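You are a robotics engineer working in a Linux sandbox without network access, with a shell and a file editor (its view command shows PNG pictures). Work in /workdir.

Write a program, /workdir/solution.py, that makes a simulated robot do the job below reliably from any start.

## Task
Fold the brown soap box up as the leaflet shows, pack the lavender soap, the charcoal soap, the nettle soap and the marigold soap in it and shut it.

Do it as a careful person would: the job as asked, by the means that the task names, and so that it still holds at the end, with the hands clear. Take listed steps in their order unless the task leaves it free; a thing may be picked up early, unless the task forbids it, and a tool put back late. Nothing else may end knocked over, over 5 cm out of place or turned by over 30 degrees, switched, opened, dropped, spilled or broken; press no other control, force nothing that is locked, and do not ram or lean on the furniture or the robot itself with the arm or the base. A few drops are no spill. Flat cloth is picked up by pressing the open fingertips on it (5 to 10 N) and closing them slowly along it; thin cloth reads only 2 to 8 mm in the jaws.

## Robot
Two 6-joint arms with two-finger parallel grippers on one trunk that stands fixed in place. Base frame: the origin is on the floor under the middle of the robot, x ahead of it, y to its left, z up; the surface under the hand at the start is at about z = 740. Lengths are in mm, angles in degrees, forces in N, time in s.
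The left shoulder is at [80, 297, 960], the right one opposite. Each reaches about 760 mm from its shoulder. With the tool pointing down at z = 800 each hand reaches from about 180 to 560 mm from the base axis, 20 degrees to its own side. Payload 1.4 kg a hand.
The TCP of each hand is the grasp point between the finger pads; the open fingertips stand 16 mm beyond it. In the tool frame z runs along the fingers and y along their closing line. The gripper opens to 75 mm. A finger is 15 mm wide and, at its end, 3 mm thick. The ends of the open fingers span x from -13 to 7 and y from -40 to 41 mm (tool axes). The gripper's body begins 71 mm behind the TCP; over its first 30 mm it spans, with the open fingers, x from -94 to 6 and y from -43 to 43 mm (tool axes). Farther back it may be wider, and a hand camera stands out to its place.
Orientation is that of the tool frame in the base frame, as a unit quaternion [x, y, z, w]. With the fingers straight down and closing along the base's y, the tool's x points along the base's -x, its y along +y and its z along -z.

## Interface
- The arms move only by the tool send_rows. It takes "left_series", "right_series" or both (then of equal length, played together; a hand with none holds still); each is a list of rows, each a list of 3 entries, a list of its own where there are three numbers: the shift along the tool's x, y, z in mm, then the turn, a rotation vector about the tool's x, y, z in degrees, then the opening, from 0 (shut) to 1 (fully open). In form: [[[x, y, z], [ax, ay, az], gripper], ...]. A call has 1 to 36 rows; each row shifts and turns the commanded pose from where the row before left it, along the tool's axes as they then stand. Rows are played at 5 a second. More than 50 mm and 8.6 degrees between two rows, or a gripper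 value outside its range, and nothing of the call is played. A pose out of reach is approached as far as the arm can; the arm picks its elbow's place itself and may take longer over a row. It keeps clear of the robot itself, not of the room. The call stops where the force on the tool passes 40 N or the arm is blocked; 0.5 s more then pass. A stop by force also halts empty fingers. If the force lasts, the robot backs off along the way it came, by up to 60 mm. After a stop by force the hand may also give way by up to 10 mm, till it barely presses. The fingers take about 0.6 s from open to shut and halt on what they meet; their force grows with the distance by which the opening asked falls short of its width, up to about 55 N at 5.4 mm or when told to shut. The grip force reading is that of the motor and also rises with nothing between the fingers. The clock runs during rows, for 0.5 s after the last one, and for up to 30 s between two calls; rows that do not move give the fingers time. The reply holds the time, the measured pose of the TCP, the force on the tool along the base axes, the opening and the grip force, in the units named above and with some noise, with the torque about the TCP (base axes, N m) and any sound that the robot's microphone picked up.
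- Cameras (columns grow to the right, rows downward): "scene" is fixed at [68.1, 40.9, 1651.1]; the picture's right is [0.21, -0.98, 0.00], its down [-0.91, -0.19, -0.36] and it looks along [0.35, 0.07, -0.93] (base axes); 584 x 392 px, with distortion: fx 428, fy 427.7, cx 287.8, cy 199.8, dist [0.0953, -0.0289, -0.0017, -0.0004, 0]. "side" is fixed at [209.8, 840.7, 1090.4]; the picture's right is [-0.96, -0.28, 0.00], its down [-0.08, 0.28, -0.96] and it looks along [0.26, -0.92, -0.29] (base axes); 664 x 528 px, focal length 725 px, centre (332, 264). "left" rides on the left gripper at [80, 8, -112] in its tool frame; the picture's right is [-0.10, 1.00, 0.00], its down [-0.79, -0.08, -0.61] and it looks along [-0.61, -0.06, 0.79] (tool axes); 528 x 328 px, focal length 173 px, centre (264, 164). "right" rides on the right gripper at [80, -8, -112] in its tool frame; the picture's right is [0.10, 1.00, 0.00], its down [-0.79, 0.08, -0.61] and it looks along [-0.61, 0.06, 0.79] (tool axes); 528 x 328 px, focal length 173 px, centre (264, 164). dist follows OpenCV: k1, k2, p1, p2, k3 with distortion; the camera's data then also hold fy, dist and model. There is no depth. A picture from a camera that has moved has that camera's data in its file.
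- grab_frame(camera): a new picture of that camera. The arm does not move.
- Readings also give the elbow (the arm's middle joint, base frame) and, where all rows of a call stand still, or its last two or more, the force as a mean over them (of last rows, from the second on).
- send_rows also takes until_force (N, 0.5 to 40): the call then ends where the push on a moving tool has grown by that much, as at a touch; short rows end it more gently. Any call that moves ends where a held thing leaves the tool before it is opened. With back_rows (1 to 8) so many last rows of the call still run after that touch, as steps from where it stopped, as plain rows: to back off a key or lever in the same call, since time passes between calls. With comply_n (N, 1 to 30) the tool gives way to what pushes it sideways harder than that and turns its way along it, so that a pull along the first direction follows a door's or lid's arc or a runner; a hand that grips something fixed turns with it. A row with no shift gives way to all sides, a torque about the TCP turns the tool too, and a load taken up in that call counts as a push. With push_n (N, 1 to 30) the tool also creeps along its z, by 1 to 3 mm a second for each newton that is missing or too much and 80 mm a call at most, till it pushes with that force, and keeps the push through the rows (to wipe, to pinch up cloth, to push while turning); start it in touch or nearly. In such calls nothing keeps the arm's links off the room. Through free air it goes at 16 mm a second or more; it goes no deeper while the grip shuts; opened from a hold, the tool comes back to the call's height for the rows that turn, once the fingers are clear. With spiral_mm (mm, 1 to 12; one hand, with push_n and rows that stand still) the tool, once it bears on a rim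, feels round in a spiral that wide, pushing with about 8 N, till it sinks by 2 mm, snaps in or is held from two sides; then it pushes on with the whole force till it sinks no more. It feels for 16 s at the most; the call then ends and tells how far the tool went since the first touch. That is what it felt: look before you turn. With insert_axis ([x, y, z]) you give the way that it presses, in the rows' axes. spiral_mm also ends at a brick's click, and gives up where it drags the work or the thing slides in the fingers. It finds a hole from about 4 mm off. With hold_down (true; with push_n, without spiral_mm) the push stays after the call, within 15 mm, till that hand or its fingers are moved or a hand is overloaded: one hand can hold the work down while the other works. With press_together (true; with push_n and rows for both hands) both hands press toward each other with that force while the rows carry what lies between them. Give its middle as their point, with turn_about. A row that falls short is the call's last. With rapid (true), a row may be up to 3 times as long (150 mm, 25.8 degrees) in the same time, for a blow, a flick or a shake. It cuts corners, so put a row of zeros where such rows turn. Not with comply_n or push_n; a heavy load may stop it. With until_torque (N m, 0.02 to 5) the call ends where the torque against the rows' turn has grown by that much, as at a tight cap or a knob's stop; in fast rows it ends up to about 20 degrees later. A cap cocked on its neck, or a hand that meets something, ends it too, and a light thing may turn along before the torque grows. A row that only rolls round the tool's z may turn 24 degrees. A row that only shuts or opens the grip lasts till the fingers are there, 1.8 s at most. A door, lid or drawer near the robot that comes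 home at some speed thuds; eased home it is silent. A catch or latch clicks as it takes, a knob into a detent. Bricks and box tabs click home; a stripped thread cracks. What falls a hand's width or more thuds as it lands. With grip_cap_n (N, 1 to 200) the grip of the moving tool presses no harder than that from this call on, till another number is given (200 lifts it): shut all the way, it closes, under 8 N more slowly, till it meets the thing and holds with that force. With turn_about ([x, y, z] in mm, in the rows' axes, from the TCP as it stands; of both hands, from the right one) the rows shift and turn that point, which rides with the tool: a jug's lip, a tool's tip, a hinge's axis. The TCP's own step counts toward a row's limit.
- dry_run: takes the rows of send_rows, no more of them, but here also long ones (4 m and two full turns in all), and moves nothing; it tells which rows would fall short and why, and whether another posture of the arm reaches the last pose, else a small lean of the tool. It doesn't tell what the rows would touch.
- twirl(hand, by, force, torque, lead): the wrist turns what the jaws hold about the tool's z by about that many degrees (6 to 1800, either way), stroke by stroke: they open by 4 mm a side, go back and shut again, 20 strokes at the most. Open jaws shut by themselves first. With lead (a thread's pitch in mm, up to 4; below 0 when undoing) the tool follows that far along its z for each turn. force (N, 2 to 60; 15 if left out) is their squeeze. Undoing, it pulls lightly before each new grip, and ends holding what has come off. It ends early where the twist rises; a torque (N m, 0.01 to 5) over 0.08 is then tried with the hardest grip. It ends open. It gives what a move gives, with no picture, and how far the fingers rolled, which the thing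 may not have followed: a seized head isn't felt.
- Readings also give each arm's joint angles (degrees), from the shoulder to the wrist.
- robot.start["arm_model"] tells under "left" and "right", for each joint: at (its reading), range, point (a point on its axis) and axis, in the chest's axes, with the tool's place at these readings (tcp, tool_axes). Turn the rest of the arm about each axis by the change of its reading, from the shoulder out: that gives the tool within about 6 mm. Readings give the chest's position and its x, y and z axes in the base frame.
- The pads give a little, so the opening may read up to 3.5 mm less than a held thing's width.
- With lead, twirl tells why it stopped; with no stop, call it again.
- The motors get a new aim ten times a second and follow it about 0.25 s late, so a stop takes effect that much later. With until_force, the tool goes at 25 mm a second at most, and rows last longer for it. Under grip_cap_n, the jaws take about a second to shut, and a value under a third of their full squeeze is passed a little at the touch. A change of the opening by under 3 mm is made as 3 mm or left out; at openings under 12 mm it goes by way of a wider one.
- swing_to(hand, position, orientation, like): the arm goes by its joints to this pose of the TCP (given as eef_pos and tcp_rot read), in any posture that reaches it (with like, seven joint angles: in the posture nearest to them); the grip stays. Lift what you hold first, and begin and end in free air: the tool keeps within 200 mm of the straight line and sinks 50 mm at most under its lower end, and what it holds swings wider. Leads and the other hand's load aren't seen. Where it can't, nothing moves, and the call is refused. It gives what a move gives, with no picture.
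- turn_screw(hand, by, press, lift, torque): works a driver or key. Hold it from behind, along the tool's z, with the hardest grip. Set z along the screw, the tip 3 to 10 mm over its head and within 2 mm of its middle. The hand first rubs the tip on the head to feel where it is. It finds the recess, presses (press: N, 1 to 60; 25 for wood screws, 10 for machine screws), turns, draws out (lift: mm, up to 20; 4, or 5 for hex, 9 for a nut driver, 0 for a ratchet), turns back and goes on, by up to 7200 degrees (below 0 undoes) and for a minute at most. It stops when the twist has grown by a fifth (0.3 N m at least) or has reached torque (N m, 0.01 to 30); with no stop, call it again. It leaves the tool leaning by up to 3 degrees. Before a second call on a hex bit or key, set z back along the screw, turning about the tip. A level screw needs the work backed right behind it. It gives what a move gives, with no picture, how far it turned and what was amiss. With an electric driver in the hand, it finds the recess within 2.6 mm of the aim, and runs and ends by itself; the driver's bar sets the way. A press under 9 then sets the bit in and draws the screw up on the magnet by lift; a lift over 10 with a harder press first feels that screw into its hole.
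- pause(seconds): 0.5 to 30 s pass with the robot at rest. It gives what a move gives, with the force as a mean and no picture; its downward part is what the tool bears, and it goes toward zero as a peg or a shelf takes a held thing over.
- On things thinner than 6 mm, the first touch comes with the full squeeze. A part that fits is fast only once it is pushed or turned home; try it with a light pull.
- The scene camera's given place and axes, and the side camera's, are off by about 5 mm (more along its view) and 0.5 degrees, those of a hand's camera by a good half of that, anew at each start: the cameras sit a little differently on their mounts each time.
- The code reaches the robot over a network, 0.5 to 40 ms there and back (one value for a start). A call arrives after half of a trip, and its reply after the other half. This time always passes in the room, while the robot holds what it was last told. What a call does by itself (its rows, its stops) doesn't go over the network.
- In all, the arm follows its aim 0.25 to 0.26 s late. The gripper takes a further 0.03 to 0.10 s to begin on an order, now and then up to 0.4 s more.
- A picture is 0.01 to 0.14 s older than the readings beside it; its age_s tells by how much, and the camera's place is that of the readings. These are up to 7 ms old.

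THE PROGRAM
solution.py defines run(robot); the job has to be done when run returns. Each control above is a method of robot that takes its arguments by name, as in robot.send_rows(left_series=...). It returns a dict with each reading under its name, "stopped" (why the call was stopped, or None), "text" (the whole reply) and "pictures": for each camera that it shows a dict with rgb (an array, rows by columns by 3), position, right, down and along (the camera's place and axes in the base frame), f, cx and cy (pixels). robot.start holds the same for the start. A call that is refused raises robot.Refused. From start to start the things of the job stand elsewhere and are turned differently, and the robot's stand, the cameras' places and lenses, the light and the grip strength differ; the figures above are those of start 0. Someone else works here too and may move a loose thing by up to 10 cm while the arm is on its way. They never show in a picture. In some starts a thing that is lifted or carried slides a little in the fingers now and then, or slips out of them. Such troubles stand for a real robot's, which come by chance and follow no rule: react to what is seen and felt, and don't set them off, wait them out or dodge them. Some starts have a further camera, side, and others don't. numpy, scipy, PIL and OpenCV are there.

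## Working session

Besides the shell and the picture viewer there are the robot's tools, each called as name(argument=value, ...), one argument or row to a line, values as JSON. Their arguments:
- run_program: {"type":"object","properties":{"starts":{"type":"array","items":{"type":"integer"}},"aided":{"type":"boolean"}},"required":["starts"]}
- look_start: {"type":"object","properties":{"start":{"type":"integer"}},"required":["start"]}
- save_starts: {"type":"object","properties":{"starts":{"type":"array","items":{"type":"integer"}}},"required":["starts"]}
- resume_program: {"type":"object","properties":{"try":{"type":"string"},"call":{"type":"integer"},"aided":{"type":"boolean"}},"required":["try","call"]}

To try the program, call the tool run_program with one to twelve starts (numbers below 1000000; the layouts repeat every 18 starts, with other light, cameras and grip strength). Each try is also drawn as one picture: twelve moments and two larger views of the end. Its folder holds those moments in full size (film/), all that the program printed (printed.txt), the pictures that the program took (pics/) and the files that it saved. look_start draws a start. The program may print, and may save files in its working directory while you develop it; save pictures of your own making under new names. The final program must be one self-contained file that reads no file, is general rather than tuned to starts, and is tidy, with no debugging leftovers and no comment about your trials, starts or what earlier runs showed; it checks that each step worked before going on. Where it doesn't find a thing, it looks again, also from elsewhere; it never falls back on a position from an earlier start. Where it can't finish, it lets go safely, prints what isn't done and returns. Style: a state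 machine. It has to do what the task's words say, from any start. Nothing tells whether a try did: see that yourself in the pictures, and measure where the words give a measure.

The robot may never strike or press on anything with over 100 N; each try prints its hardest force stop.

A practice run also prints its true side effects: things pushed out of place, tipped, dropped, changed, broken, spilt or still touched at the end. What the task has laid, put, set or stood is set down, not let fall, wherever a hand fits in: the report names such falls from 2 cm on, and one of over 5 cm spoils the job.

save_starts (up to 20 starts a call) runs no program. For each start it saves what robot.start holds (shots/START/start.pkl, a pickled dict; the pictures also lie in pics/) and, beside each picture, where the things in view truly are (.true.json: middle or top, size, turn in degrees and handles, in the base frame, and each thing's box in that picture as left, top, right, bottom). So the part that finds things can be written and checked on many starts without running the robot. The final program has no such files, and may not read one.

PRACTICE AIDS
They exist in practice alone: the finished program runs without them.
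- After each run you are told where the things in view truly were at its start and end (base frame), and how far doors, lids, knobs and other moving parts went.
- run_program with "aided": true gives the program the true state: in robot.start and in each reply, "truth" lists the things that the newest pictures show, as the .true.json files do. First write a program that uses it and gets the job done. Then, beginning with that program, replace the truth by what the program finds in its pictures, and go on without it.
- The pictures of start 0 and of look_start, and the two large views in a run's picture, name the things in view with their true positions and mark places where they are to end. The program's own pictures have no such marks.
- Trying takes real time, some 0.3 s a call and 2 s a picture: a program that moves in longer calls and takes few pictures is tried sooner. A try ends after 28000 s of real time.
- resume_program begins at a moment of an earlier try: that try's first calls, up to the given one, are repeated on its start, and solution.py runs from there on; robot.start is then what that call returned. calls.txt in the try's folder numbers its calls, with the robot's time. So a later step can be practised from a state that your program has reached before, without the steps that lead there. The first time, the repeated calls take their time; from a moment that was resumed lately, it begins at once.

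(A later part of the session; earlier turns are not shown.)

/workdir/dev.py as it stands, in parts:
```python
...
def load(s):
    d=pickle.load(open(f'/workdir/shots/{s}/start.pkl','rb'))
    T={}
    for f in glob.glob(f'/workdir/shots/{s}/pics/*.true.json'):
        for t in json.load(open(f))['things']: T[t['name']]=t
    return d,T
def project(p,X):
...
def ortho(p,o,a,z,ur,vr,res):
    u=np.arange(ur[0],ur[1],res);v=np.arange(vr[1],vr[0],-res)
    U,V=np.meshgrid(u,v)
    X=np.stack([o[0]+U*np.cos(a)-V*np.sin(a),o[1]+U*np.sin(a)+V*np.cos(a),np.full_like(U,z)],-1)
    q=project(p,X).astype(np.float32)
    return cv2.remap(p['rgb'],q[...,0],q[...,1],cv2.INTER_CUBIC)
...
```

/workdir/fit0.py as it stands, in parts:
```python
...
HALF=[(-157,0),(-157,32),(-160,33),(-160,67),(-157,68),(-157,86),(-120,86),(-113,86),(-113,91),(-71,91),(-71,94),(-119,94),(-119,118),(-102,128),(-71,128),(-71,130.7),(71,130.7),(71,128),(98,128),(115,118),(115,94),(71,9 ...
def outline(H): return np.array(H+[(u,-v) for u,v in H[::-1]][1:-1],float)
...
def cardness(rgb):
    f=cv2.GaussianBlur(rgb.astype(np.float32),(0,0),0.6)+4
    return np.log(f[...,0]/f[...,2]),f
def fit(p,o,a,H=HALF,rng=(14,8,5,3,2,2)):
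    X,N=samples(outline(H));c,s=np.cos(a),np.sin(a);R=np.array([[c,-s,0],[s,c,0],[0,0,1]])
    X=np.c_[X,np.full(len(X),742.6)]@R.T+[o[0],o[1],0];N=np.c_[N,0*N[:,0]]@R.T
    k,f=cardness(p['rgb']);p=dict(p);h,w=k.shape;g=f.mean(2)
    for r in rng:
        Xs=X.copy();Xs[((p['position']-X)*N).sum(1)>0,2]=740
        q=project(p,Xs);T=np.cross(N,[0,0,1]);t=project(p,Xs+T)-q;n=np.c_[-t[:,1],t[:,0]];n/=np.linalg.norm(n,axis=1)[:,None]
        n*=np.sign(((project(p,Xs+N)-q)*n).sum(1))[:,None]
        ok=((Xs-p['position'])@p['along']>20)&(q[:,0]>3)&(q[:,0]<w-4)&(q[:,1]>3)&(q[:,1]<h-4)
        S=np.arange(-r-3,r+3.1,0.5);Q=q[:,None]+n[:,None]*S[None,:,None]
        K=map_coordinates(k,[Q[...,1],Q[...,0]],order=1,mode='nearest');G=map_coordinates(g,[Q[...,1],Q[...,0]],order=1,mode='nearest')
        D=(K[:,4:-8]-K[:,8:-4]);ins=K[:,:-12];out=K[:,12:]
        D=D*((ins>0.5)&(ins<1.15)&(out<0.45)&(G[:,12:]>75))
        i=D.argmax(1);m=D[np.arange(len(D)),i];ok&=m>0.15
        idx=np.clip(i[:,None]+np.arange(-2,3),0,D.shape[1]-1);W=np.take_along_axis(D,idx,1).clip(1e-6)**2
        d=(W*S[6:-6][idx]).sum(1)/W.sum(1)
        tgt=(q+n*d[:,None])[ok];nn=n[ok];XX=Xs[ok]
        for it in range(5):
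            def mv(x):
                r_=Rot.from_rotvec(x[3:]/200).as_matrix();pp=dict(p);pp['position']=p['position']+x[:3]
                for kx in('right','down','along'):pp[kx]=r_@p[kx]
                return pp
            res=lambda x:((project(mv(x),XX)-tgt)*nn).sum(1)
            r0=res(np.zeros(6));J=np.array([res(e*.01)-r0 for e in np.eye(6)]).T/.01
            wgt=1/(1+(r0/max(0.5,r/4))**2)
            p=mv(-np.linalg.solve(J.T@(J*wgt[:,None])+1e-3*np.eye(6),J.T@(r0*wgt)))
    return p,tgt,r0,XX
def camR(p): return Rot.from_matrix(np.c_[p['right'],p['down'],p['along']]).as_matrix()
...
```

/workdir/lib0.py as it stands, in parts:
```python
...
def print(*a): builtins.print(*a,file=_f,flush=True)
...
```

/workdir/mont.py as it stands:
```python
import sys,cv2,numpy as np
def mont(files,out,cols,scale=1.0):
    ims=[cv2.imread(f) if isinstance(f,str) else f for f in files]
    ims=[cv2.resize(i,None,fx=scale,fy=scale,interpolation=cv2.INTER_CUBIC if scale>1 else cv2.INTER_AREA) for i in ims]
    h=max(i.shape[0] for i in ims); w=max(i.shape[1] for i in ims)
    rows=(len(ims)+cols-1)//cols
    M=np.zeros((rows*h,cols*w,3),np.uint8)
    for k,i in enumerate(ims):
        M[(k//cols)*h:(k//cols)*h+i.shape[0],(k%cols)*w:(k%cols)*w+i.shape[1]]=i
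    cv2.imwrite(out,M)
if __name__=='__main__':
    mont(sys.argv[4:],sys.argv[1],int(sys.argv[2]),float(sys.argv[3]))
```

run_program(
  starts=[9,17],
  aided=true,
)

```text
start 9: the program ran to its end; ended at 93 s after 93 calls; force stops 0; side effects: none; picture: runs/013_start9/film.png
truly, at the start (base frame, mm): brown soap box middle [374.0, 34.0, 741.0], turned -86.0 degrees; lavender soap middle [606.0, 240.0, 752.0], turned -57.0 degrees; brown soap box inside top [376.0, 34.0, 743.0], turned -86.0 degrees; charcoal soap middle [328.0, 259.0, 752.0], turned 31.0 degrees; nettle soap middle [359.0, -174.0, 752.0], turned 147.0 degrees; marigold soap middle [561.0, -206.0, 752.0], turned 85.0 degrees; brown soap box right front ear middle [287.0, -84.0, 741.0], turned to 0.0 degrees (shut 90.0, open 0.0); brown soap box right side middle [382.0, -77.0, 741.0], turned to 0.0 degrees (shut 90.0, open 0.0); brown soap box left front ear middle [271.0, 138.0, 741.0], turned to 0.0 degrees (shut 90.0, open 0.0); brown soap box front wall middle [280.0, 27.0, 741.0], turned to -0.0 degrees (shut 90.0, open 0.0); brown soap box wall top middle [258.0, 25.0, 741.0], turned to -0.0 degrees (shut 90.0, open 0.0); brown soap box left side middle [366.0, 145.0, 741.0], turned to 0.0 degrees (shut 90.0, open 0.0); brown soap box inner wall middle [235.0, 24.0, 741.0], turned to -0.0 degrees (shut 90.0, open 0.0); brown soap box right back ear middle [475.0, -70.0, 741.0], turned to 0.0 degrees (shut 90.0, open 0.0); brown soap box back wall middle [467.0, 41.0, 741.0], turned to -0.0 degrees (shut 90.0, open 0.0); brown soap box left back ear middle [459.0, 151.0, 741.0], turned to 0.0 degrees (shut 90.0, open 0.0)
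truly, at the end (base frame, mm): brown soap box middle [374.0, 34.0, 741.0], turned -86.0 degrees; lavender soap middle [606.0, 240.0, 752.0], turned -57.0 degrees; brown soap box inside top [376.0, 34.0, 743.0], turned -86.0 degrees; charcoal soap middle [328.0, 259.0, 752.0], turned 31.0 degrees; nettle soap middle [359.0, -174.0, 752.0], turned 147.0 degrees; marigold soap middle [561.0, -206.0, 752.0], turned 85.0 degrees; gift crate middle [408.0, 450.0, 756.0], turned -90.0 degrees; brown soap box left front ear middle [271.0, 138.0, 741.0], turned to 0.0 degrees (shut 90.0, open 0.0); brown soap box left side middle [366.0, 145.0, 741.0], turned to 0.0 degrees (shut 90.0, open 0.0); brown soap box left back ear middle [459.0, 151.0, 741.0], turned to 0.0 degrees (shut 90.0, open 0.0); brown soap box right front ear middle [287.0, -84.0, 741.0], turned to 0.0 degrees (shut 90.0, open 0.0); brown soap box right side middle [382.0, -77.0, 741.0], turned to 0.0 degrees (shut 90.0, open 0.0); brown soap box front wall middle [280.0, 27.0, 741.0], turned to -0.0 degrees (shut 90.0, open 0.0); brown soap box right back ear middle [475.0, -70.0, 741.0], turned to 0.0 degrees (shut 90.0, open 0.0); brown soap box wall top middle [258.0, 25.0, 741.0], turned to -0.0 degrees (shut 90.0, open 0.0); brown soap box left lid wing middle [551.0, 148.0, 741.0], turned to 0.0 degrees (shut 90.0, open 0.0)
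truly, parts that move: brown soap box right front ear turns from 90 (shut) to 0 (open) degrees: 0 at the start, 0 to 0 on the way, 0 at the end; brown soap box right side turns from 90 (shut) to 0 (open) degrees: 0 at the start, 0 to 0 on the way, 0 at the end; brown soap box left front ear turns from 90 (shut) to 0 (open) degrees: 0 at the start, 0 to 0 on the way, 0 at the end; brown soap box front wall turns from 90 (shut) to 0 (open) degrees: -0 at the start, -0 to -0 on the way, -0 at the end; brown soap box wall top turns from 90 (shut) to 0 (open) degrees: -0 at the start, -0 to -0 on the way, -0 at the end; brown soap box left side turns from 90 (shut) to 0 (open) degrees: 0 at the start, 0 to 0 on the way, 0 at the end; brown soap box inner wall turns from 90 (shut) to 0 (open) degrees: -0 at the start, -0 to -0 on the way, -0 at the end; brown soap box right back ear turns from 90 (shut) to 0 (open) degrees: 0 at the start, 0 to 0 on the way, 0 at the end

start 17: the program ran to its end; ended at 89 s after 93 calls; force stops 0; side effects: none; picture: runs/013_start17/film.png
truly, at the start (base frame, mm): brown soap box middle [475.0, -24.0, 741.0], turned -86.0 degrees; lavender soap middle [366.0, 171.0, 752.0], turned 121.0 degrees; brown soap box inside top [477.0, -24.0, 743.0], turned -86.0 degrees; charcoal soap middle [590.0, 177.0, 752.0], turned 156.0 degrees; nettle soap middle [520.0, -225.0, 752.0], turned 0.0 degrees; marigold soap middle [517.0, -344.0, 752.0], turned 93.0 degrees; brown soap box left front ear middle [373.0, 80.0, 741.0], turned to 0.0 degrees (shut 90.0, open 0.0); brown soap box inner wall middle [337.0, -34.0, 741.0], turned to 0.0 degrees (shut 90.0, open 0.0); brown soap box wall top middle [359.0,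 -32.0, 741.0], turned to 0.0 degrees (shut 90.0, open 0.0); brown soap box front wall middle [382.0, -31.0, 741.0], turned to -0.0 degrees (shut 90.0, open 0.0); brown soap box right front ear middle [388.0, -142.0, 741.0], turned to 0.0 degrees (shut 90.0, open 0.0); brown soap box left side middle [467.0, 87.0, 741.0], turned to 0.0 degrees (shut 90.0, open 0.0); brown soap box right side middle [483.0, -135.0, 741.0], turned to 0.0 degrees (shut 90.0, open 0.0); brown soap box left back ear middle [560.0, 93.0, 741.0], turned to 0.0 degrees (shut 90.0, open 0.0); brown soap box back wall middle [569.0, -18.0, 741.0], turned to -0.0 degrees (shut 90.0, open 0.0); brown soap box right back ear middle [576.0, -128.0, 741.0], turned to 0.0 degrees (shut 90.0, open 0.0)
truly, at the end (base frame, mm): brown soap box middle [475.0, -24.0, 741.0], turned -86.0 degrees; lavender soap middle [366.0, 171.0, 752.0], turned 121.0 degrees; brown soap box inside top [477.0, -24.0, 743.0], turned -86.0 degrees; charcoal soap middle [590.0, 177.0, 752.0], turned 156.0 degrees; nettle soap middle [520.0, -225.0, 752.0], turned 0.0 degrees; marigold soap middle [517.0, -344.0, 752.0], turned 93.0 degrees; gift crate middle [458.0, 400.0, 756.0], turned -90.0 degrees; brown soap box right front ear middle [388.0, -142.0, 741.0], turned to 0.0 degrees (shut 90.0, open 0.0); brown soap box left front ear middle [373.0, 80.0, 741.0], turned to 0.0 degrees (shut 90.0, open 0.0); brown soap box right side middle [483.0, -135.0, 741.0], turned to 0.0 degrees (shut 90.0, open 0.0); brown soap box inner wall middle [337.0, -34.0, 741.0], turned to 0.0 degrees (shut 90.0, open 0.0); brown soap box left side middle [467.0, 87.0, 741.0], turned to 0.0 degrees (shut 90.0, open 0.0); brown soap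 box wall top middle [359.0, -32.0, 741.0], turned to 0.0 degrees (shut 90.0, open 0.0); brown soap box front wall middle [382.0, -31.0, 741.0], turned to -0.0 degrees (shut 90.0, open 0.0); brown soap box right back ear middle [576.0, -128.0, 741.0], turned to 0.0 degrees (shut 90.0, open 0.0); brown soap box left back ear middle [560.0, 93.0, 741.0], turned to 0.0 degrees (shut 90.0, open 0.0)
truly, parts that move: brown soap box left front ear turns from 90 (shut) to 0 (open) degrees: 0 at the start, 0 to 0 on the way, 0 at the end; brown soap box inner wall turns from 90 (shut) to 0 (open) degrees: 0 at the start, 0 to 0 on the way, 0 at the end; brown soap box wall top turns from 90 (shut) to 0 (open) degrees: 0 at the start, 0 to 0 on the way, 0 at the end; brown soap box front wall turns from 90 (shut) to 0 (open) degrees: -0 at the start, -0 to -0 on the way, -0 at the end; brown soap box right front ear turns from 90 (shut) to 0 (open) degrees: 0 at the start, 0 to 0 on the way, 0 at the end; brown soap box left side turns from 90 (shut) to 0 (open) degrees: 0 at the start, 0 to 0 on the way, 0 at the end; brown soap box right side turns from 90 (shut) to 0 (open) degrees: 0 at the start, 0 to 0 on the way, 0 at the end; brown soap box left back ear turns from 90 (shut) to 0 (open) degrees: 0 at the start, 0 to 0 on the way, 0 at the end
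```

```bash
cd /workdir && ls runs; cat runs/013_start9/out.txt | cut -c1-700;  cat runs/013_start17/out.txt | cut -c1-300 | head -20
```

```text
002_start0
003_start0
004_start0
005_start0
006_start0
007_start0
008_start0
009_start0
010_start0
011_start0
012_start0
013_start17
013_start9
dict_keys(['stopped', 'text', 'every row is in reach', 'truth', 'pictures']) every row is in reach
right hand would fall short: row 29, 30, 31 (row 29: the arm would meet the robot's body; short by 7.0 mm and 0.0 degrees; no clear posture reaches the last pose from here)
right hand would fall short: row 17, 18, 19, 20, 21, 22, 23, 24, 25, 26, 27, 28, 29, 30, 31 (row 17: the arm would meet the robot's body; short by 4.0 mm and 0.0 degrees; no clear posture reaches the last pose from here)
right hand would fall short: row 21, 22, 23, 24, 25, 26, 27, 28, 29, 30, 31 (row 21: the arm would meet the robot's body; short by 7.0 mm and 0.0 degrees; no clear posture reaches the last pose from here)
right hand would fall short: row 23, 24, 25, 26 (row 23: the arm would meet the robot's body; short by 5.0 mm and 0.0 degrees; no clear posture reaches the last pose from here; it does with the tool turned by [0.0, 30.0, 0.0] degrees about the base axes)
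dict_keys(['stopped', 'text', 'every row is in reach', 'truth', 'pictures']) every row is in reach
right hand would fall short: row 29, 30, 31 (row 29: the arm would meet the robot's body; short by 6.0 mm and 0.0 degrees; no clear posture reaches the last pose from here)
right hand would fall short: row 18, 19, 20, 21, 22, 23, 24, 25, 26, 27, 28, 29, 30, 31 (row 18: the arm would meet the robot's body; short by 8.0 mm and 0.0 degrees; no clear posture reaches the last pose from here)
right hand would fall short: row 21, 22, 23, 24, 25, 26, 27, 28, 29, 30, 31 (row 21: the arm would meet the robot's body; short by 7.0 mm and 0.0 degrees; no clear posture reaches the last pose from here)
right hand would fall short: row 23, 24, 25, 26 (row 23: the arm would meet the robot's body; short by 6.0 mm and 0.0 degrees; no clear posture reaches the last pose from here)
```

```bash
cd /workdir
cat > t2.py <<'E'
from fit0 import *
import sys
def rotv(v): return Rot.from_rotvec(np.radians(v)).as_matrix()
def fk(side,q,frames=False):
    s=1 if side=='left' else -1
    R=rotv([0,0,-s*q[0]]);p=np.array([60,300*s,960.])+R@[20,0,0]
    R=R@rotv([0,q[1],0]);p=p+R@[0,0,264]
    R=R@rotv([0,q[2],0]);p=p+R@[60,0,245]
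    R=R@rotv([0,q[3],0]);p=p+R@[0,0,74]
    R=R@rotv([-s*(q[4]-90),0,0])@rotv([0,0,-s*q[5]])
    return p+R@[44,0,166.3],R
for run,o,a in(('013_start9',[374,34.],3.9),('013_start17',[475,-24.],4)):
    log=pickle.load(open(f'runs/{run}/log.pkl','rb'))
    for side in('left','right'):
        D=[]
        for e in log:
            if e['cam']!=side: continue
            q=np.array(e['r'][side+'_joint angles'])[[0,1,3,4,5,6]]
            p,R=fk(side,q);tcp=np.array(e['r'][side+'_eef_pos']);Rt=Rot.from_quat(e['r'][side+'_tcp_rot']).as_matrix()
            p0=e['pic']
            pp,tgt,r0,XX=fit(p0,np.array(o),np.radians(a),rng=(20,20,14,8,5,3,2,2))
            Rd=camR(pp)@camR(p0).T
            dt=pp['position']+Rd@(tcp-p0['position'])-tcp
            print(side,np.round(q),'fkerr %.1f %.2f'%(np.linalg.norm(p-tcp),np.degrees(Rot.from_matrix(R.T@Rt).magnitude())),len(r0),'%.2f'%np.sqrt(np.median(r0**2)),'rot',np.round(Rot.from_matrix(Rd).as_rotvec(degrees=True),1),'dtcp',np.round(dt,1))
            if len(r0)>150: D.append((q,R.T@(p0['position']-p),R.T@camR(p0),pp['position'],camR(pp)))
        from scipy.optimize import least_squares
        def res(x):
            out=[]
            for q,cp,cR,tp,tR in D:
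                p,R=fk(side,q+x[:6]);Rb=rotv([0,0,x[14]]);c=np.array([*o,740])
                p=Rb@(p-c)+c+[x[12],x[13],0];R=Rb@R
                out+=list(p+R@(cp+x[6:9])-tp)+list(3*Rot.from_matrix(R@rotv(x[9:12])@cR@tR.T).as_rotvec(degrees=True))
            return np.r_[out,x[:6]/3,x[6:9]/3,x[9:12]/.3,x[12:15]/.4]
        r=least_squares(res,np.zeros(15),loss='soft_l1');print('  x',np.round(r.x,1));print('  rms',np.round(np.sqrt((r.fun[:-15].reshape(-1,6)**2).mean(0)),1))
E
python3 t2.py 2>&1 | grep -v Warn
```

```text
  return _methods._mean(a, axis=axis, dtype=dtype,
  ret = ret.dtype.type(ret / rcount)
  r=least_squares(res,np.zeros(15),loss='soft_l1');print('  x',np.round(r.x,1));print('  rms',np.round(np.sqrt((r.fun[:-15].reshape(-1,6)**2).mean(0)),1))
  ret = um.true_divide(
left [ 46.  42.  78.  70. 102.   9.] fkerr 119.9 0.02 236 0.40 rot [-5.1 -2.8  2.9] dtcp [-13.9  -9.3  -4.8]
left [ 37.  47.  62.  61. 105.   5.] fkerr 120.0 0.02 232 0.40 rot [-4.7 -3.6  2.2] dtcp [-15.7  -9.7   0.2]
left [ 38.  49.  57.  68.  81. -48.] fkerr 120.3 0.08 193 0.18 rot [-5.1 -3.3  3.3] dtcp [-13.2  -1.    1.9]
left [ 20.  30. 105.  32.  73. -41.] fkerr 120.1 0.12 313 0.27 rot [-4.3 -4.   2.2] dtcp [-7.4  1.8  6.4]
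left [ 38.  26. 107.  47.  87. -44.] fkerr 120.0 0.13 309 0.29 rot [-5.1 -2.6  2.4] dtcp [-7.4 -3.8  1.8]
left [ 40.  33.  97.  49.  94. -45.] fkerr 120.1 0.15 280 0.18 rot [-5.3 -2.3  2.4] dtcp [-5.9 -2.9  1.4]
left [ 31.  28. 106.  38. 112.  30.] fkerr 119.8 0.06 217 0.24 rot [-4.6 -4.   2. ] dtcp [-13.  -10.7   2.3]
left [ 44.  25.  97.  45. 116. -42.] fkerr 120.3 0.05 313 0.36 rot [-6.3 -2.9  1.7] dtcp [-12.9  -2.7   0.9]
left [ 34.  49.  72.  63.  57. -47.] fkerr 119.8 0.06 156 0.09 rot [-4.8 -3.1  3.7] dtcp [-13.9  -0.5  -1.1]
left [ 26.  44.  82.  65.  69. -75.] fkerr 119.6 0.08 220 0.32 rot [-4.4 -3.4  3.1] dtcp [-3.8 -0.6 -2.5]
left [ 33.  36.  85.  56.  94. -29.] fkerr 120.0 0.09 294 0.32 rot [-4.9 -3.5  2.5] dtcp [-9.8 -3.   1. ]
left [40. 36. 85. 65. 91. -6.] fkerr 120.2 0.07 279 0.34 rot [-4.7 -3.   2.8] dtcp [-10.8  -6.5  -1.2]
left [ 45.  47.  72.  67. 113.  20.] fkerr 120.0 0.10 247 0.24 rot [-6.8 -3.   2.8] dtcp [-12.3  -4.   -6.8]
left [ 23.  22. 115.  22.  74. -65.] fkerr 120.2 0.14 324 0.20 rot [-4.7 -3.5  1.5] dtcp [-6.5  1.5 10.3]
  x [ 1.1 -0.1  2.1 -7.1 -2.2  1.8  8.9 -2.  -3.9 -0.3 -0.5  0.1 -0.3  0.1
  2.1]
  rms [5.  2.6 1.8 1.3 0.9 1.1]
right [41. 57. 60. 72. 95. -8.] fkerr 120.1 0.03 193 0.42 rot [-0.2  1.6  3. ] dtcp [6.5 1.1 2.1]
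right [41. 59. 50. 68. 99. 41.] fkerr 120.1 0.12 195 0.07 rot [-0.8  0.7  3.1] dtcp [ 1.  -4.   1.9]
right [ 57.  40.  88.  42. 109. -37.] fkerr 120.1 0.11 291 0.25 rot [-2.   1.5  2.8] dtcp [3.9 0.6 1.1]
right [ 48.  20. 104.  31. 114.   3.] fkerr 119.9 0.06 261 0.12 rot [-1.5  0.9  3.2] dtcp [ 4.7 -2.9 -0.9]
right [42. 38. 98. 13. 82. 38.] fkerr 120.1 0.15 211 0.16 rot [-1.  -0.8  3.1] dtcp [ 0.8 -4.3 -0.3]
right [ 46.  41.  82.  38. 112.  17.] fkerr 119.8 0.17 204 0.30 rot [-1.6  0.8  3. ] dtcp [ 0.7 -3.7  1.5]
right [30. 38. 79. 50. 80. 50.] fkerr 119.6 0.16 235 0.35 rot [-0.9 -0.6  3.2] dtcp [-1.4 -3.   0.9]
right [ 36.  39.  83.  50.  76. -48.] fkerr 120.3 0.12 319 0.21 rot [ 0.1 -0.2  3. ] dtcp [ 0.2 -0.8  0.8]
right [ 43.  58.  46.  69.  70. -19.] fkerr 119.7 0.07 161 0.13 rot [0.6 0.9 3.6] dtcp [12.  -5.3  2.5]
right [ 42.  44.  66.  66.  74. -41.] fkerr 119.9 0.08 195 0.27 rot [ 0.1 -0.1  2.6] dtcp [-0.6  0.8  1. ]
right [38. 42. 87. 18. 92. 44.] fkerr 119.8 0.10 194 0.40 rot [-1.4 -0.7  3.1] dtcp [ 0.6 -6.5 -0.7]
right [ 47.  34.  97.  37.  98. -41.] fkerr 119.4 0.16 290 0.17 rot [-1.4  1.4  3.1] dtcp [4.6 0.3 2. ]
right [ 35.  20. 111.  35.  76.  -3.] fkerr 119.9 0.08 315 0.11 rot [-0.1 -0.1  3.3] dtcp [ 2.7 -1.   0.5]
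right [35. 45. 70. 40. 77. 35.] fkerr 119.8 0.09 209 0.47 rot [-0.5 -0.9  2.9] dtcp [ 1.4 -6.3 -0.5]
  x [-0.5 -0.2 -0.1  1.1 -0.  -2.7 -1.4 -4.4 -0.3 -0.5 -0.1 -0.5  0.1  0.1
  0.5]
  rms [3.6 2.4 1.  0.9 1.1 0.8]
left [ 36.  37.  79.  50. 108.  20.] fkerr 120.0 0.10 138 0.28 rot [-2.9 -2.9  1.3] dtcp [-13.8  -6.2  10.8]
left [ 22.  54.  62.  49.  73. -38.] fkerr 120.0 0.06 46 0.14 rot [-2.  -2.8  1.5] dtcp [-8.7  2.  12.2]
left [ 36.  50.  65.  64.  87. -45.] fkerr 120.1 0.08 95 0.25 rot [-2.7 -1.1  1. ] dtcp [ 0.5 -0.8 11.9]
left [ 37.  63.  43.  72.  94. -47.] fkerr 120.0 0.05 123 0.25 rot [-3.1 -1.4  1.3] dtcp [-1.8 -1.2  8.1]
left [ 31.  53.  63.  56. 112.  30.] fkerr 119.8 0.11 128 0.18 rot [-2.9 -2.6  1.3] dtcp [-12.5  -7.5   9.2]
left [ 41.  53.  52.  61. 116. -46.] fkerr 120.2 0.07 192 0.35 rot [-3.5 -2.5  1.2] dtcp [-13.   -3.    6.7]
left [29. 32. 88. 31. 78. 21.] fkerr 120.4 0.12 133 0.26 rot [-2.2 -2.1  0.7] dtcp [-12.6  -1.8  16.4]
left [ 24.  44.  78.  36.  75. -63.] fkerr 119.5 0.08 147 0.27 rot [-2.5 -2.5  1.1] dtcp [-8.9  3.5 13.8]
left [ 23.  43.  68.  53.  60. -23.] fkerr 120.2 0.08 150 0.29 rot [-2.5 -2.6  0.8] dtcp [-7.4  3.6 10.1]
left [27. 54. 59. 44. 73. -3.] fkerr 119.6 0.11 143 0.38 rot [-2.4 -2.3  0.9] dtcp [-8.1  2.5 12.2]
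left [ 30.  52.  60.  56.  78. -54.] fkerr 120.1 0.05 154 0.22 rot [-2.8 -1.6  1. ] dtcp [-0.4  2.5 10.8]
left [ 38.  49.  58.  58.  86. -43.] fkerr 120.3 0.12 167 0.29 rot [-3.1 -2.   1.2] dtcp [-8.6 -2.1  9.7]
left [ 38.  33.  91.  41. 103.  -0.] fkerr 120.3 0.05 149 0.32 rot [-3.3 -2.2  1. ] dtcp [-9.4 -5.1  9.3]
left [ 38.  39.  81.  48. 107. -15.] fkerr 120.0 0.13 125 0.29 rot [-3.6 -2.2  0.9] dtcp [-9.4 -5.9  7.5]
  x [  0.8  -0.2   1.2  -4.5  -0.6   2.4   4.4  -3.1 -11.8   0.1  -0.1   0.1
  -0.    0.    0. ]
  rms [3.2 2.  0.  0.8 0.7 0.5]
right [ 42.  44.  77.  42. 112. -47.] fkerr 119.8 0.11 21 0.53 rot [-3.5  3.4 -1.8] dtcp [-113.5   49.1  165.2]
right [ 35.  50.  62.  60. 123.  17.] fkerr 120.3 0.13 32 0.09 rot [-21.5   6.9  -3.7] dtcp [ 33.6  53.7 -27.9]
right [ 25.  56.  58.  57.  88. -45.] fkerr 119.6 0.13 7 0.05 rot [ 0.8 -1.7  0.9] dtcp [-18.4  -3.   19.1]
right [ 28.  43.  72.  49.  67. -62.] fkerr 120.2 0.09 0 nan rot [0. 0. 0.] dtcp [0. 0. 0.]
right [13. 48. 73. 46. 67.  9.] fkerr 119.9 0.06 0 nan rot [0. 0. 0.] dtcp [0. 0. 0.]
right [ 32.  42.  71.  72. 124.  48.] fkerr 120.0 0.08 0 nan rot [0. 0. 0.] dtcp [0. 0. 0.]
right [37. 30. 94. 27. 86. -4.] fkerr 119.4 0.09 10 0.16 rot [-2.8 13.4 -4.3] dtcp [48.1 21.3 28.9]
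right [ 28.  58.  50.  71.  71. -41.] fkerr 120.2 0.13 0 nan rot [5.8 0.  0.6] dtcp [-4.  21.7 13.7]
right [ 27.  53.  49.  66.  96. -12.] fkerr 120.1 0.18 2 0.12 rot [ 3.3  0.4 -3.8] dtcp [3.6 9.8 2.6]
right [ 36.  49.  57.  60. 111.  34.] fkerr 119.8 0.07 35 0.07 rot [-21.7   3.   -4.8] dtcp [ 52.9  29.5 -69.1]
right [ 30.  59.  41.  78.  89. -34.] fkerr 120.5 0.13 7 0.05 rot [ 5.5  0.8 -0.8] dtcp [ 16.6   3.4 -18.8]
right [ 23.  44.  86.  40.  55. -30.] fkerr 120.1 0.10 52 0.34 rot [-14.4   5.9  29.9] dtcp [ 68.4 -35.5 -10.3]
right [31. 51. 52. 55. 81.  5.] fkerr 119.7 0.16 10 0.19 rot [ 0.8 -0.3 -0.8] dtcp [1.3 2.3 1.5]
right [ 42.  52.  60.  56. 106.  28.] fkerr 119.9 0.05 14 0.22 rot [-0.5 -1.9  3.4] dtcp [ 22.2 -18.  -25.2]
  x [0. 0. 0. 0. 0. 0. 0. 0. 0. 0. 0. 0. 0. 0. 0.]
  rms [nan nan nan nan nan nan]
```

```bash
cd /workdir && sed -i 's/R@\[60,0,245\]/R@[-60,0,245]/' t2.py && python3 t2.py 2>&1 | grep -E -A1 "^  x|^  rms" | grep -v "^left\|^right\|--"; python3 - <<'E'
import pickle,cv2
from mont import mont
from dev import *
ims=[]
for s in range(0,18):
    d,T=load(s)
    ims.append(d['pictures']['right' if s%2 else 'left']['rgb'][...,::-1])
mont(ims,'v/a.png',5,0.7)
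E
```

```text
  x [ 0.2 -2.3  3.7 -6.4 -2.1  1.5 10.7 -0.8 -3.2 -0.3 -0.6  0.  -4.4  0.3
  1.5]
  rms [6.1 2.8 2.7 1.4 0.9 1.1]
  x [-0.1  0.4 -0.7  1.1 -0.2 -3.4 -1.3 -2.  -1.1 -0.4 -0.1  0.   0.2  0.2
 -0.1]
  rms [3.8 2.  1.2 1.  1.1 0.8]
  x [  0.4  -0.6   0.6  -3.5  -0.7   2.   11.  -10.1 -11.5   0.1  -0.    0.1
  -0.1   0.   -0. ]
  rms [3.6 1.2 0.2 0.6 0.8 0.5]
  x [0. 0. 0. 0. 0. 0. 0. 0. 0. 0. 0. 0. 0. 0. 0.]
  rms [nan nan nan nan nan nan]
```

View /workdir/v/a.png

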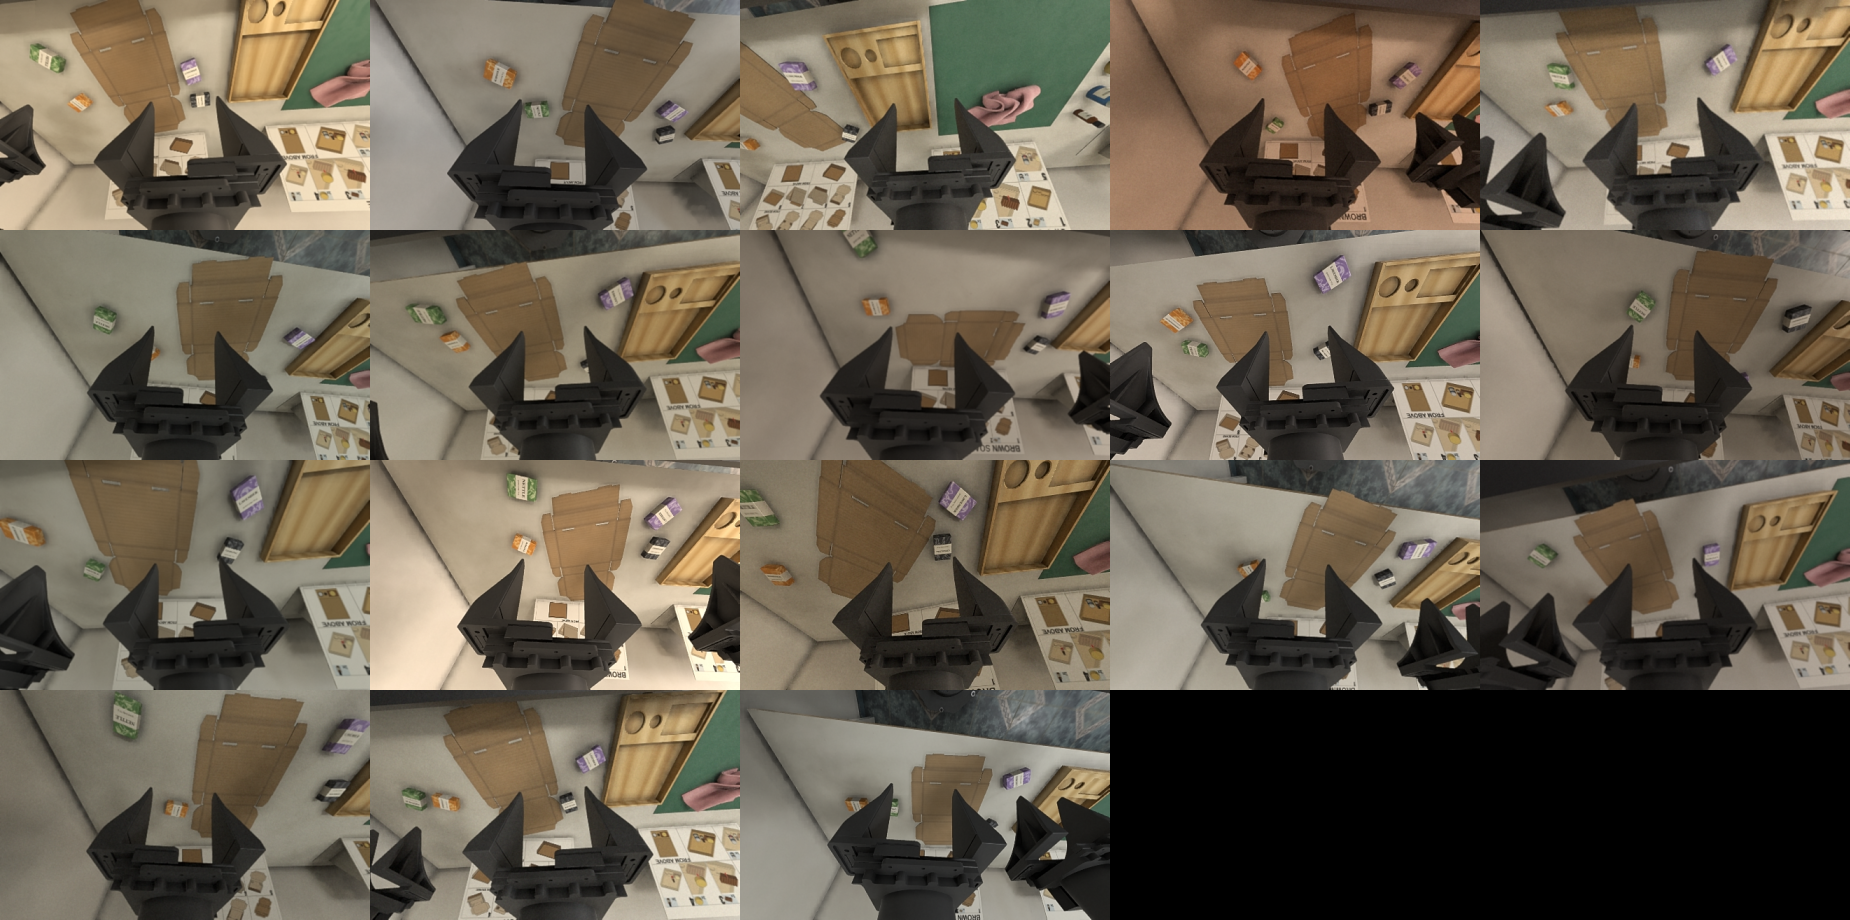

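```bash
cd /workdir && python3 - <<'E'
import re
s=open('fit0.py').read()
s=s.replace("    return np.log(f[...,0]/f[...,2]),f\n","""    k=np.log(f[...,0]/f[...,2]);g=f.mean(2);m=g>np.percentile(g,50)
    h,e=np.histogram(k[m],np.arange(-.5,1.5,.02));t=e[np.convolve(h*(e[:-1]<np.percentile(k[m],45)),np.ones(5),'same').argmax()]
    return k-t+0.2,f*130/np.median(g[m&(abs(k-t)<.1)])
""")
s=s.replace("(G[:,12:]>75)","(G[:,12:]>60)")
open('fit0.py','w').write(s)
E
cat > t3.py <<'E'
from fit0 import *
from mont import mont
ims=[]
for run,o,a in(('003_start0',[325,96.],8.4),('013_start9',[374,34.],3.9),('013_start17',[475,-24.],4)):
    log=pickle.load(open(f'runs/{run}/log.pkl','rb'));o=np.array(o);a=np.radians(a)
    for e in log:
        if e['cam'] not in('left','right') or e['tag']=='leaf':continue
        pp,tgt,r0,XX=fit(e['pic'],o,a,rng=(20,20,14,8,5,3,2,2))
        print(len(r0),'%.2f'%np.sqrt(np.median(r0**2)),end=' | ')
        if len(r0)>120:
            im=ortho(pp,o,a,742.6,(-170,295),(-140,140),0.25).astype(np.float32)
            k,f=cardness(pp['rgb']);q=dict(pp);q['rgb']=np.dstack([k,f.mean(2),np.ones_like(k)]).astype(np.float32)
            K=ortho(q,o,a,742.6,(-170,295),(-140,140),0.25)
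            u=np.arange(-170,295,.25);v=np.arange(140,-140,-.25);U,V=np.meshgrid(u,v)
            c=pp['position']-[*o,742];c=np.array([c[0]*np.cos(a)+c[1]*np.sin(a),-c[0]*np.sin(a)+c[1]*np.cos(a),c[2]])
            d2=(U-c[0])**2+(V-c[1])**2+c[2]**2
            w=(c[2]/d2**1.5)**2*(cv2.erode(np.uint8((K[...,1]>45)&(K[...,2]>.99)),np.ones((9,9)))>0)*1e10
            if not ims: ims=[0,0]
            ims[0]=ims[0]+w[...,None]*K[...,:2];ims[1]=ims[1]+w
    print()
K=ims[0]/(ims[1][...,None]+1e-9)
Ks=(ims[0]+ims[0][::-1])/((ims[1]+ims[1][::-1])[...,None]+1e-9)
pickle.dump(Ks,open('/tmp/Ks.pkl','wb'))
im=np.uint8(np.clip(np.vstack([Ks[:560,:,0]*250,Ks[560:,:,1]*1.8]),0,255));im=cv2.cvtColor(im,cv2.COLOR_GRAY2BGR)
P=outline(HALF);cv2.polylines(im,[np.int32(np.c_[(P[:,0]+170)*4,(140-P[:,1])*4])],True,(0,0,255),1)
cv2.imwrite('v/a.png',im)
E
python3 t3.py 2>&1 | grep -v Warn
```

```text
  return _methods._mean(a, axis=axis, dtype=dtype,
  ret = ret.dtype.type(ret / rcount)
262 0.13 | 175 0.13 | 215 0.29 | 237 0.31 | 196 0.26 | 184 0.28 | 0 nan | 215 0.13 | 202 0.10 | 178 0.12 | 288 0.37 | 221 0.14 | 191 0.09 | 219 0.30 | 200 0.31 | 150 0.40 | 186 0.37 | 160 0.07 | 241 0.12 | 205 0.06 | 220 0.17 | 
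274 0.44 | 239 0.41 | 198 0.15 | 351 0.14 | 329 0.37 | 323 0.38 | 221 0.13 | 335 0.40 | 162 0.09 | 259 0.34 | 317 0.37 | 298 0.37 | 255 0.14 | 358 0.19 | 205 0.39 | 196 0.07 | 301 0.18 | 261 0.13 | 209 0.14 | 204 0.29 | 235 0.35 | 331 0.23 | 167 0.17 | 218 0.33 | 200 0.40 | 303 0.16 | 318 0.11 | 210 0.46 | 
276 0.14 | 350 0.22 | 325 0.30 | 322 0.30 | 209 0.15 | 347 0.37 | 254 0.21 | 359 0.24 | 287 0.13 | 249 0.29 | 348 0.24 | 256 0.15 | 328 0.25 | 320 0.28 | 335 0.17 | 209 0.10 | 316 0.28 | 234 0.10 | 249 0.09 | 163 0.12 | 266 0.26 | 202 0.22 | 276 0.30 | 256 0.26 | 324 0.30 | 204 0.10 | 234 0.40 | 254 0.10 | 
```

View /workdir/v/a.png

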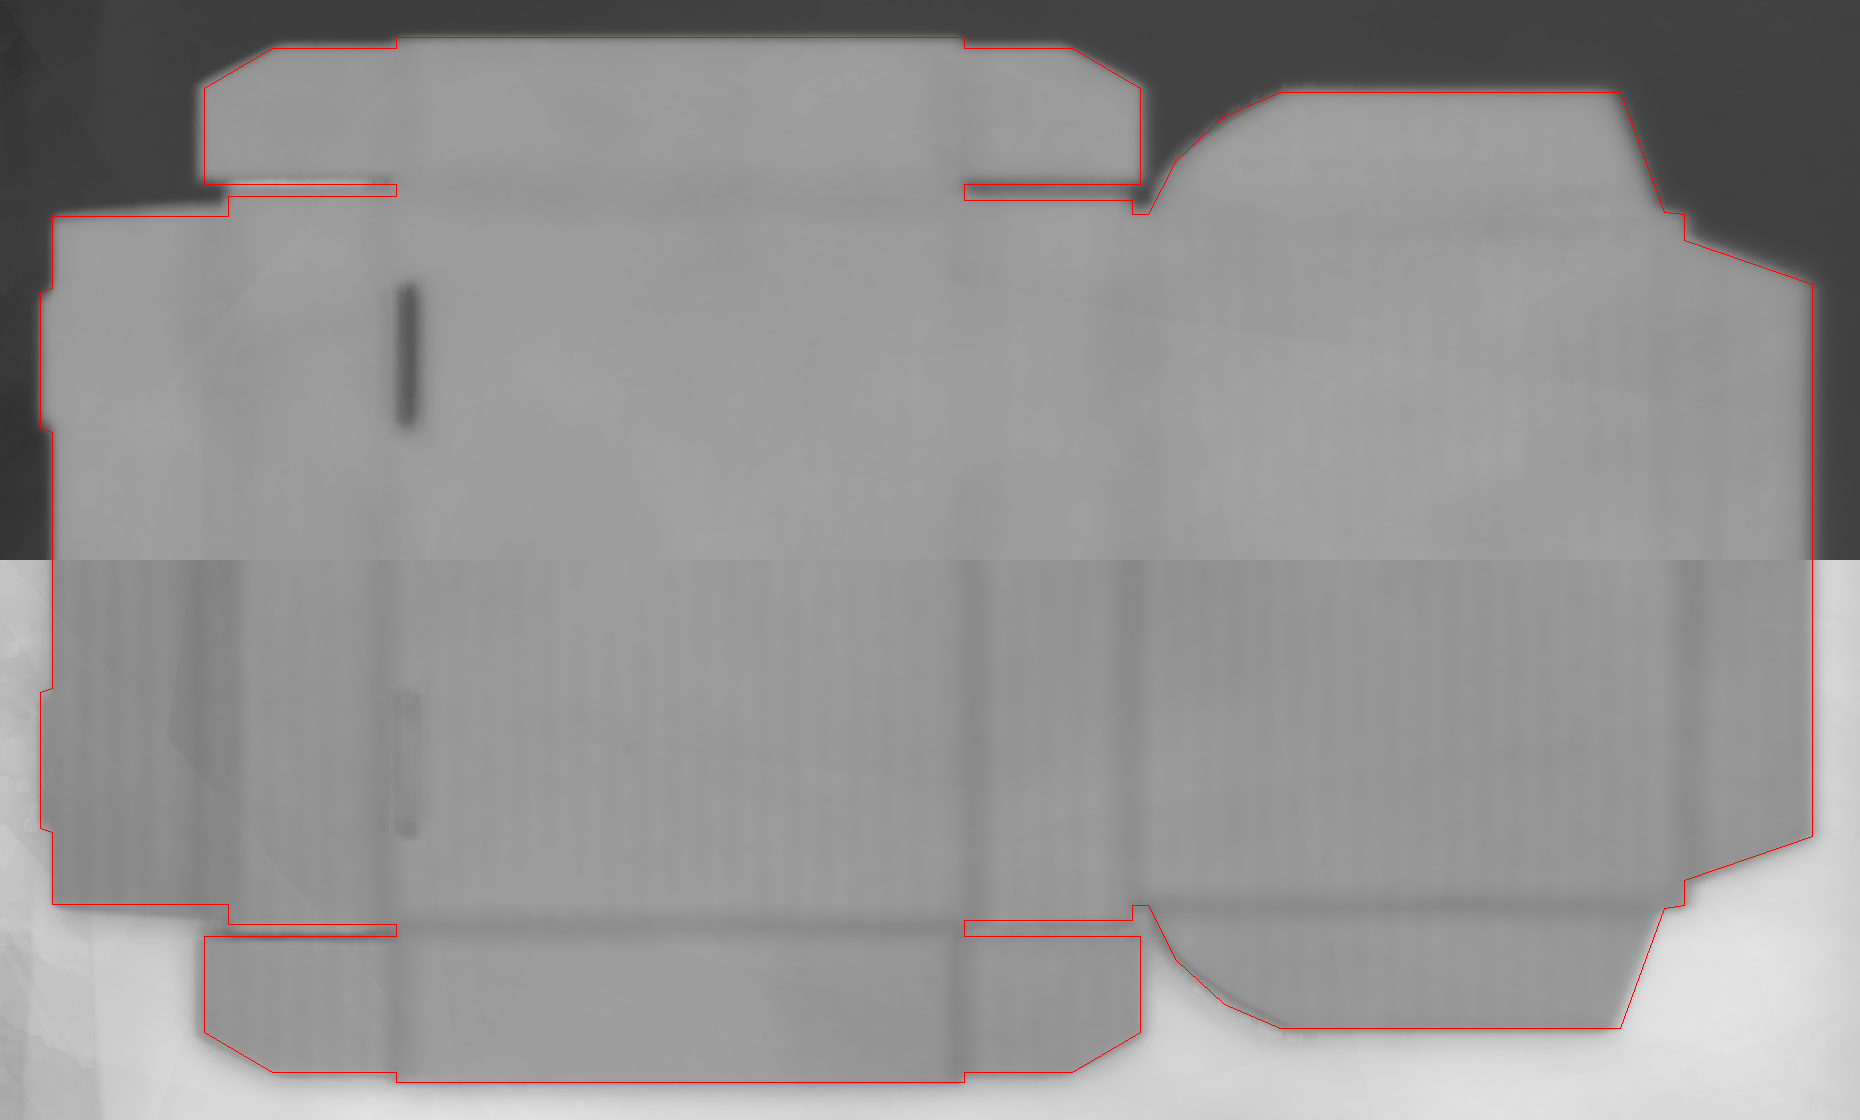

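```bash
cd /workdir && cat > t4.py <<'E'
from fit0 import *
import fit0
H=[(-157,0),(-157,32),(-160,33),(-160,67),(-157,68),(-157,86.5),(-119,89.5),(-113,89.5),(-113,91),(-71,91),(-71,94),(-120.5,94),(-120.5,118),(-102,128),(-71,128),(-71,130.7),(71,130.7),(71,128),(98,128),(116,118),(116,94),(71,94),(71,90),(113,90),(113,86.3),(117.5,86.3),(125,101),(139,111),(155,117),(234,117),(246,87),(251,86.3),(251,82),(283.5,69.5),(283.5,0)]
E=[]
for run,o,a in(('003_start0',[325,96.],8.4),('013_start9',[374,34.],3.9),('013_start17',[475,-24.],4)):
    log=pickle.load(open(f'runs/{run}/log.pkl','rb'));o=np.array(o);a=np.radians(a)
    E+=[[e['pic'],o,a] for e in log if e['cam'] in('left','right') and e['tag']!='leaf']
# joint solve: poses free, every edge has two normal offsets at its ends
for it in range(3):
    P=outline(H);n=len(H);A=np.zeros((2*n,2*n));bb=np.zeros(2*n);rs=[]
    for e in E:
        p,o,a=e
        pp,tgt,r0,XX=fit(p,o,a,H,rng=(20,20,14,8,5,3,2,2) if it==0 else(3,2,2))
        if len(r0)<120: continue
        e[0]=pp;rs.append(np.sqrt(np.median(r0**2)))
        Rb=np.array([[np.cos(a),-np.sin(a),0],[np.sin(a),np.cos(a),0],[0,0,1]]);Y=(XX-[*o,0])@Rb;sg=np.sign(Y[:,1]);Y2=np.c_[Y[:,0],abs(Y[:,1])]
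        Hh=np.array(H,float);d=Hh[1:]-Hh[:-1];Ls=np.linalg.norm(d,axis=1)
        t=(((Y2[:,None]-Hh[None,:-1])*d).sum(2)/Ls**2).clip(0,1);dist=np.linalg.norm(Y2[:,None]-Hh[None,:-1]-t[...,None]*d,axis=2);i=dist.argmin(1);t=t[np.arange(len(i)),i]
        N=np.c_[-d[i,1],d[i,0]*sg,0*sg]/Ls[i,None];Nw=N@Rb.T;Tw=np.cross(Nw,[0,0,1]);q=project(pp,XX);tt=project(pp,XX+Tw)-q;nn=np.c_[-tt[:,1],tt[:,0]];nn/=np.linalg.norm(nn,axis=1)[:,None]
        r=((tgt-q)*nn).sum(1);jn=((project(pp,XX+Nw*.1)-q)*nn).sum(1)/.1
        Jp=np.array([((project(pp,XX+(np.eye(3)[k]*.1 if k<3 else np.cross(np.eye(3)[k-3],XX-XX.mean(0))*1e-3))-q)*nn).sum(1) for k in range(6)]).T
        Jv=np.zeros((len(r),2*n));Jv[np.arange(len(r)),2*i]=jn*(1-t);Jv[np.arange(len(r)),2*i+1]=jn*t
        w=np.sqrt(1/(1+(r/0.7)**2));Jp*=w[:,None];Jv*=w[:,None];r=r*w
        Q=np.linalg.qr(Jp)[0];Jv-=Q@(Q.T@Jv);r-=Q@(Q.T@r)
        A+=Jv.T@Jv;bb+=Jv.T@r
    Pr=np.eye(2*n)*3
    for k in(30,31): Pr[k,k]=1e5
    for k in(0,14,15,13,17,19,11,28,33,2):  # axis parallel edges
        v=np.zeros(2*n);v[2*k]=1;v[2*k+1]=-1;Pr+=1e4*np.outer(v,v)
    x=np.linalg.solve(A+Pr,bb);print('rms',np.mean(rs),len(rs))
    new=[]
    for k in range(n):
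        rows=[];rhs=[]
        for ei,end in((k-1,1),(k,0)):
            if 0<=ei<n-1: rows.append(np.array([-d[ei,1],d[ei,0]])/Ls[ei]);rhs.append(x[2*ei+end])
        rows=np.array(rows);new.append(tuple(np.round(Hh[k]+np.linalg.solve(rows.T@rows+0.01*np.eye(2),rows.T@rhs),1).tolist()))
    H=new
print(H)
E
python3 t4.py 2>&1 | grep -v Warn
```

```text
rms 0.15967666752444523 76
rms 0.04875202618424618 76
rms 0.04497200034733371 76
[(-157.5, 0.0), (-157.5, 32.1), (-160.5, 33.1), (-160.5, 66.9), (-157.5, 67.9), (-157.4, 85.9), (-117.1, 89.0), (-113.0, 89.5), (-113.0, 91.0), (-71.0, 91.0), (-71.0, 94.0), (-121.4, 94.0), (-121.4, 118.8), (-101.5, 128.7), (-71.0, 128.7), (-71.0, 130.7), (71.0, 130.7), (71.0, 128.7), (97.7, 128.7), (117.3, 118.7), (117.3, 94.0), (71.0, 94.0), (71.0, 90.0), (113.0, 90.0), (113.0, 86.3), (119.2, 86.3), (126.2, 100.3), (139.3, 110.4), (154.4, 118.0), (233.5, 118.0), (245.3, 87.1), (251.0, 86.3), (251.0, 82.6), (282.8, 70.4), (282.8, 0.0)]
```

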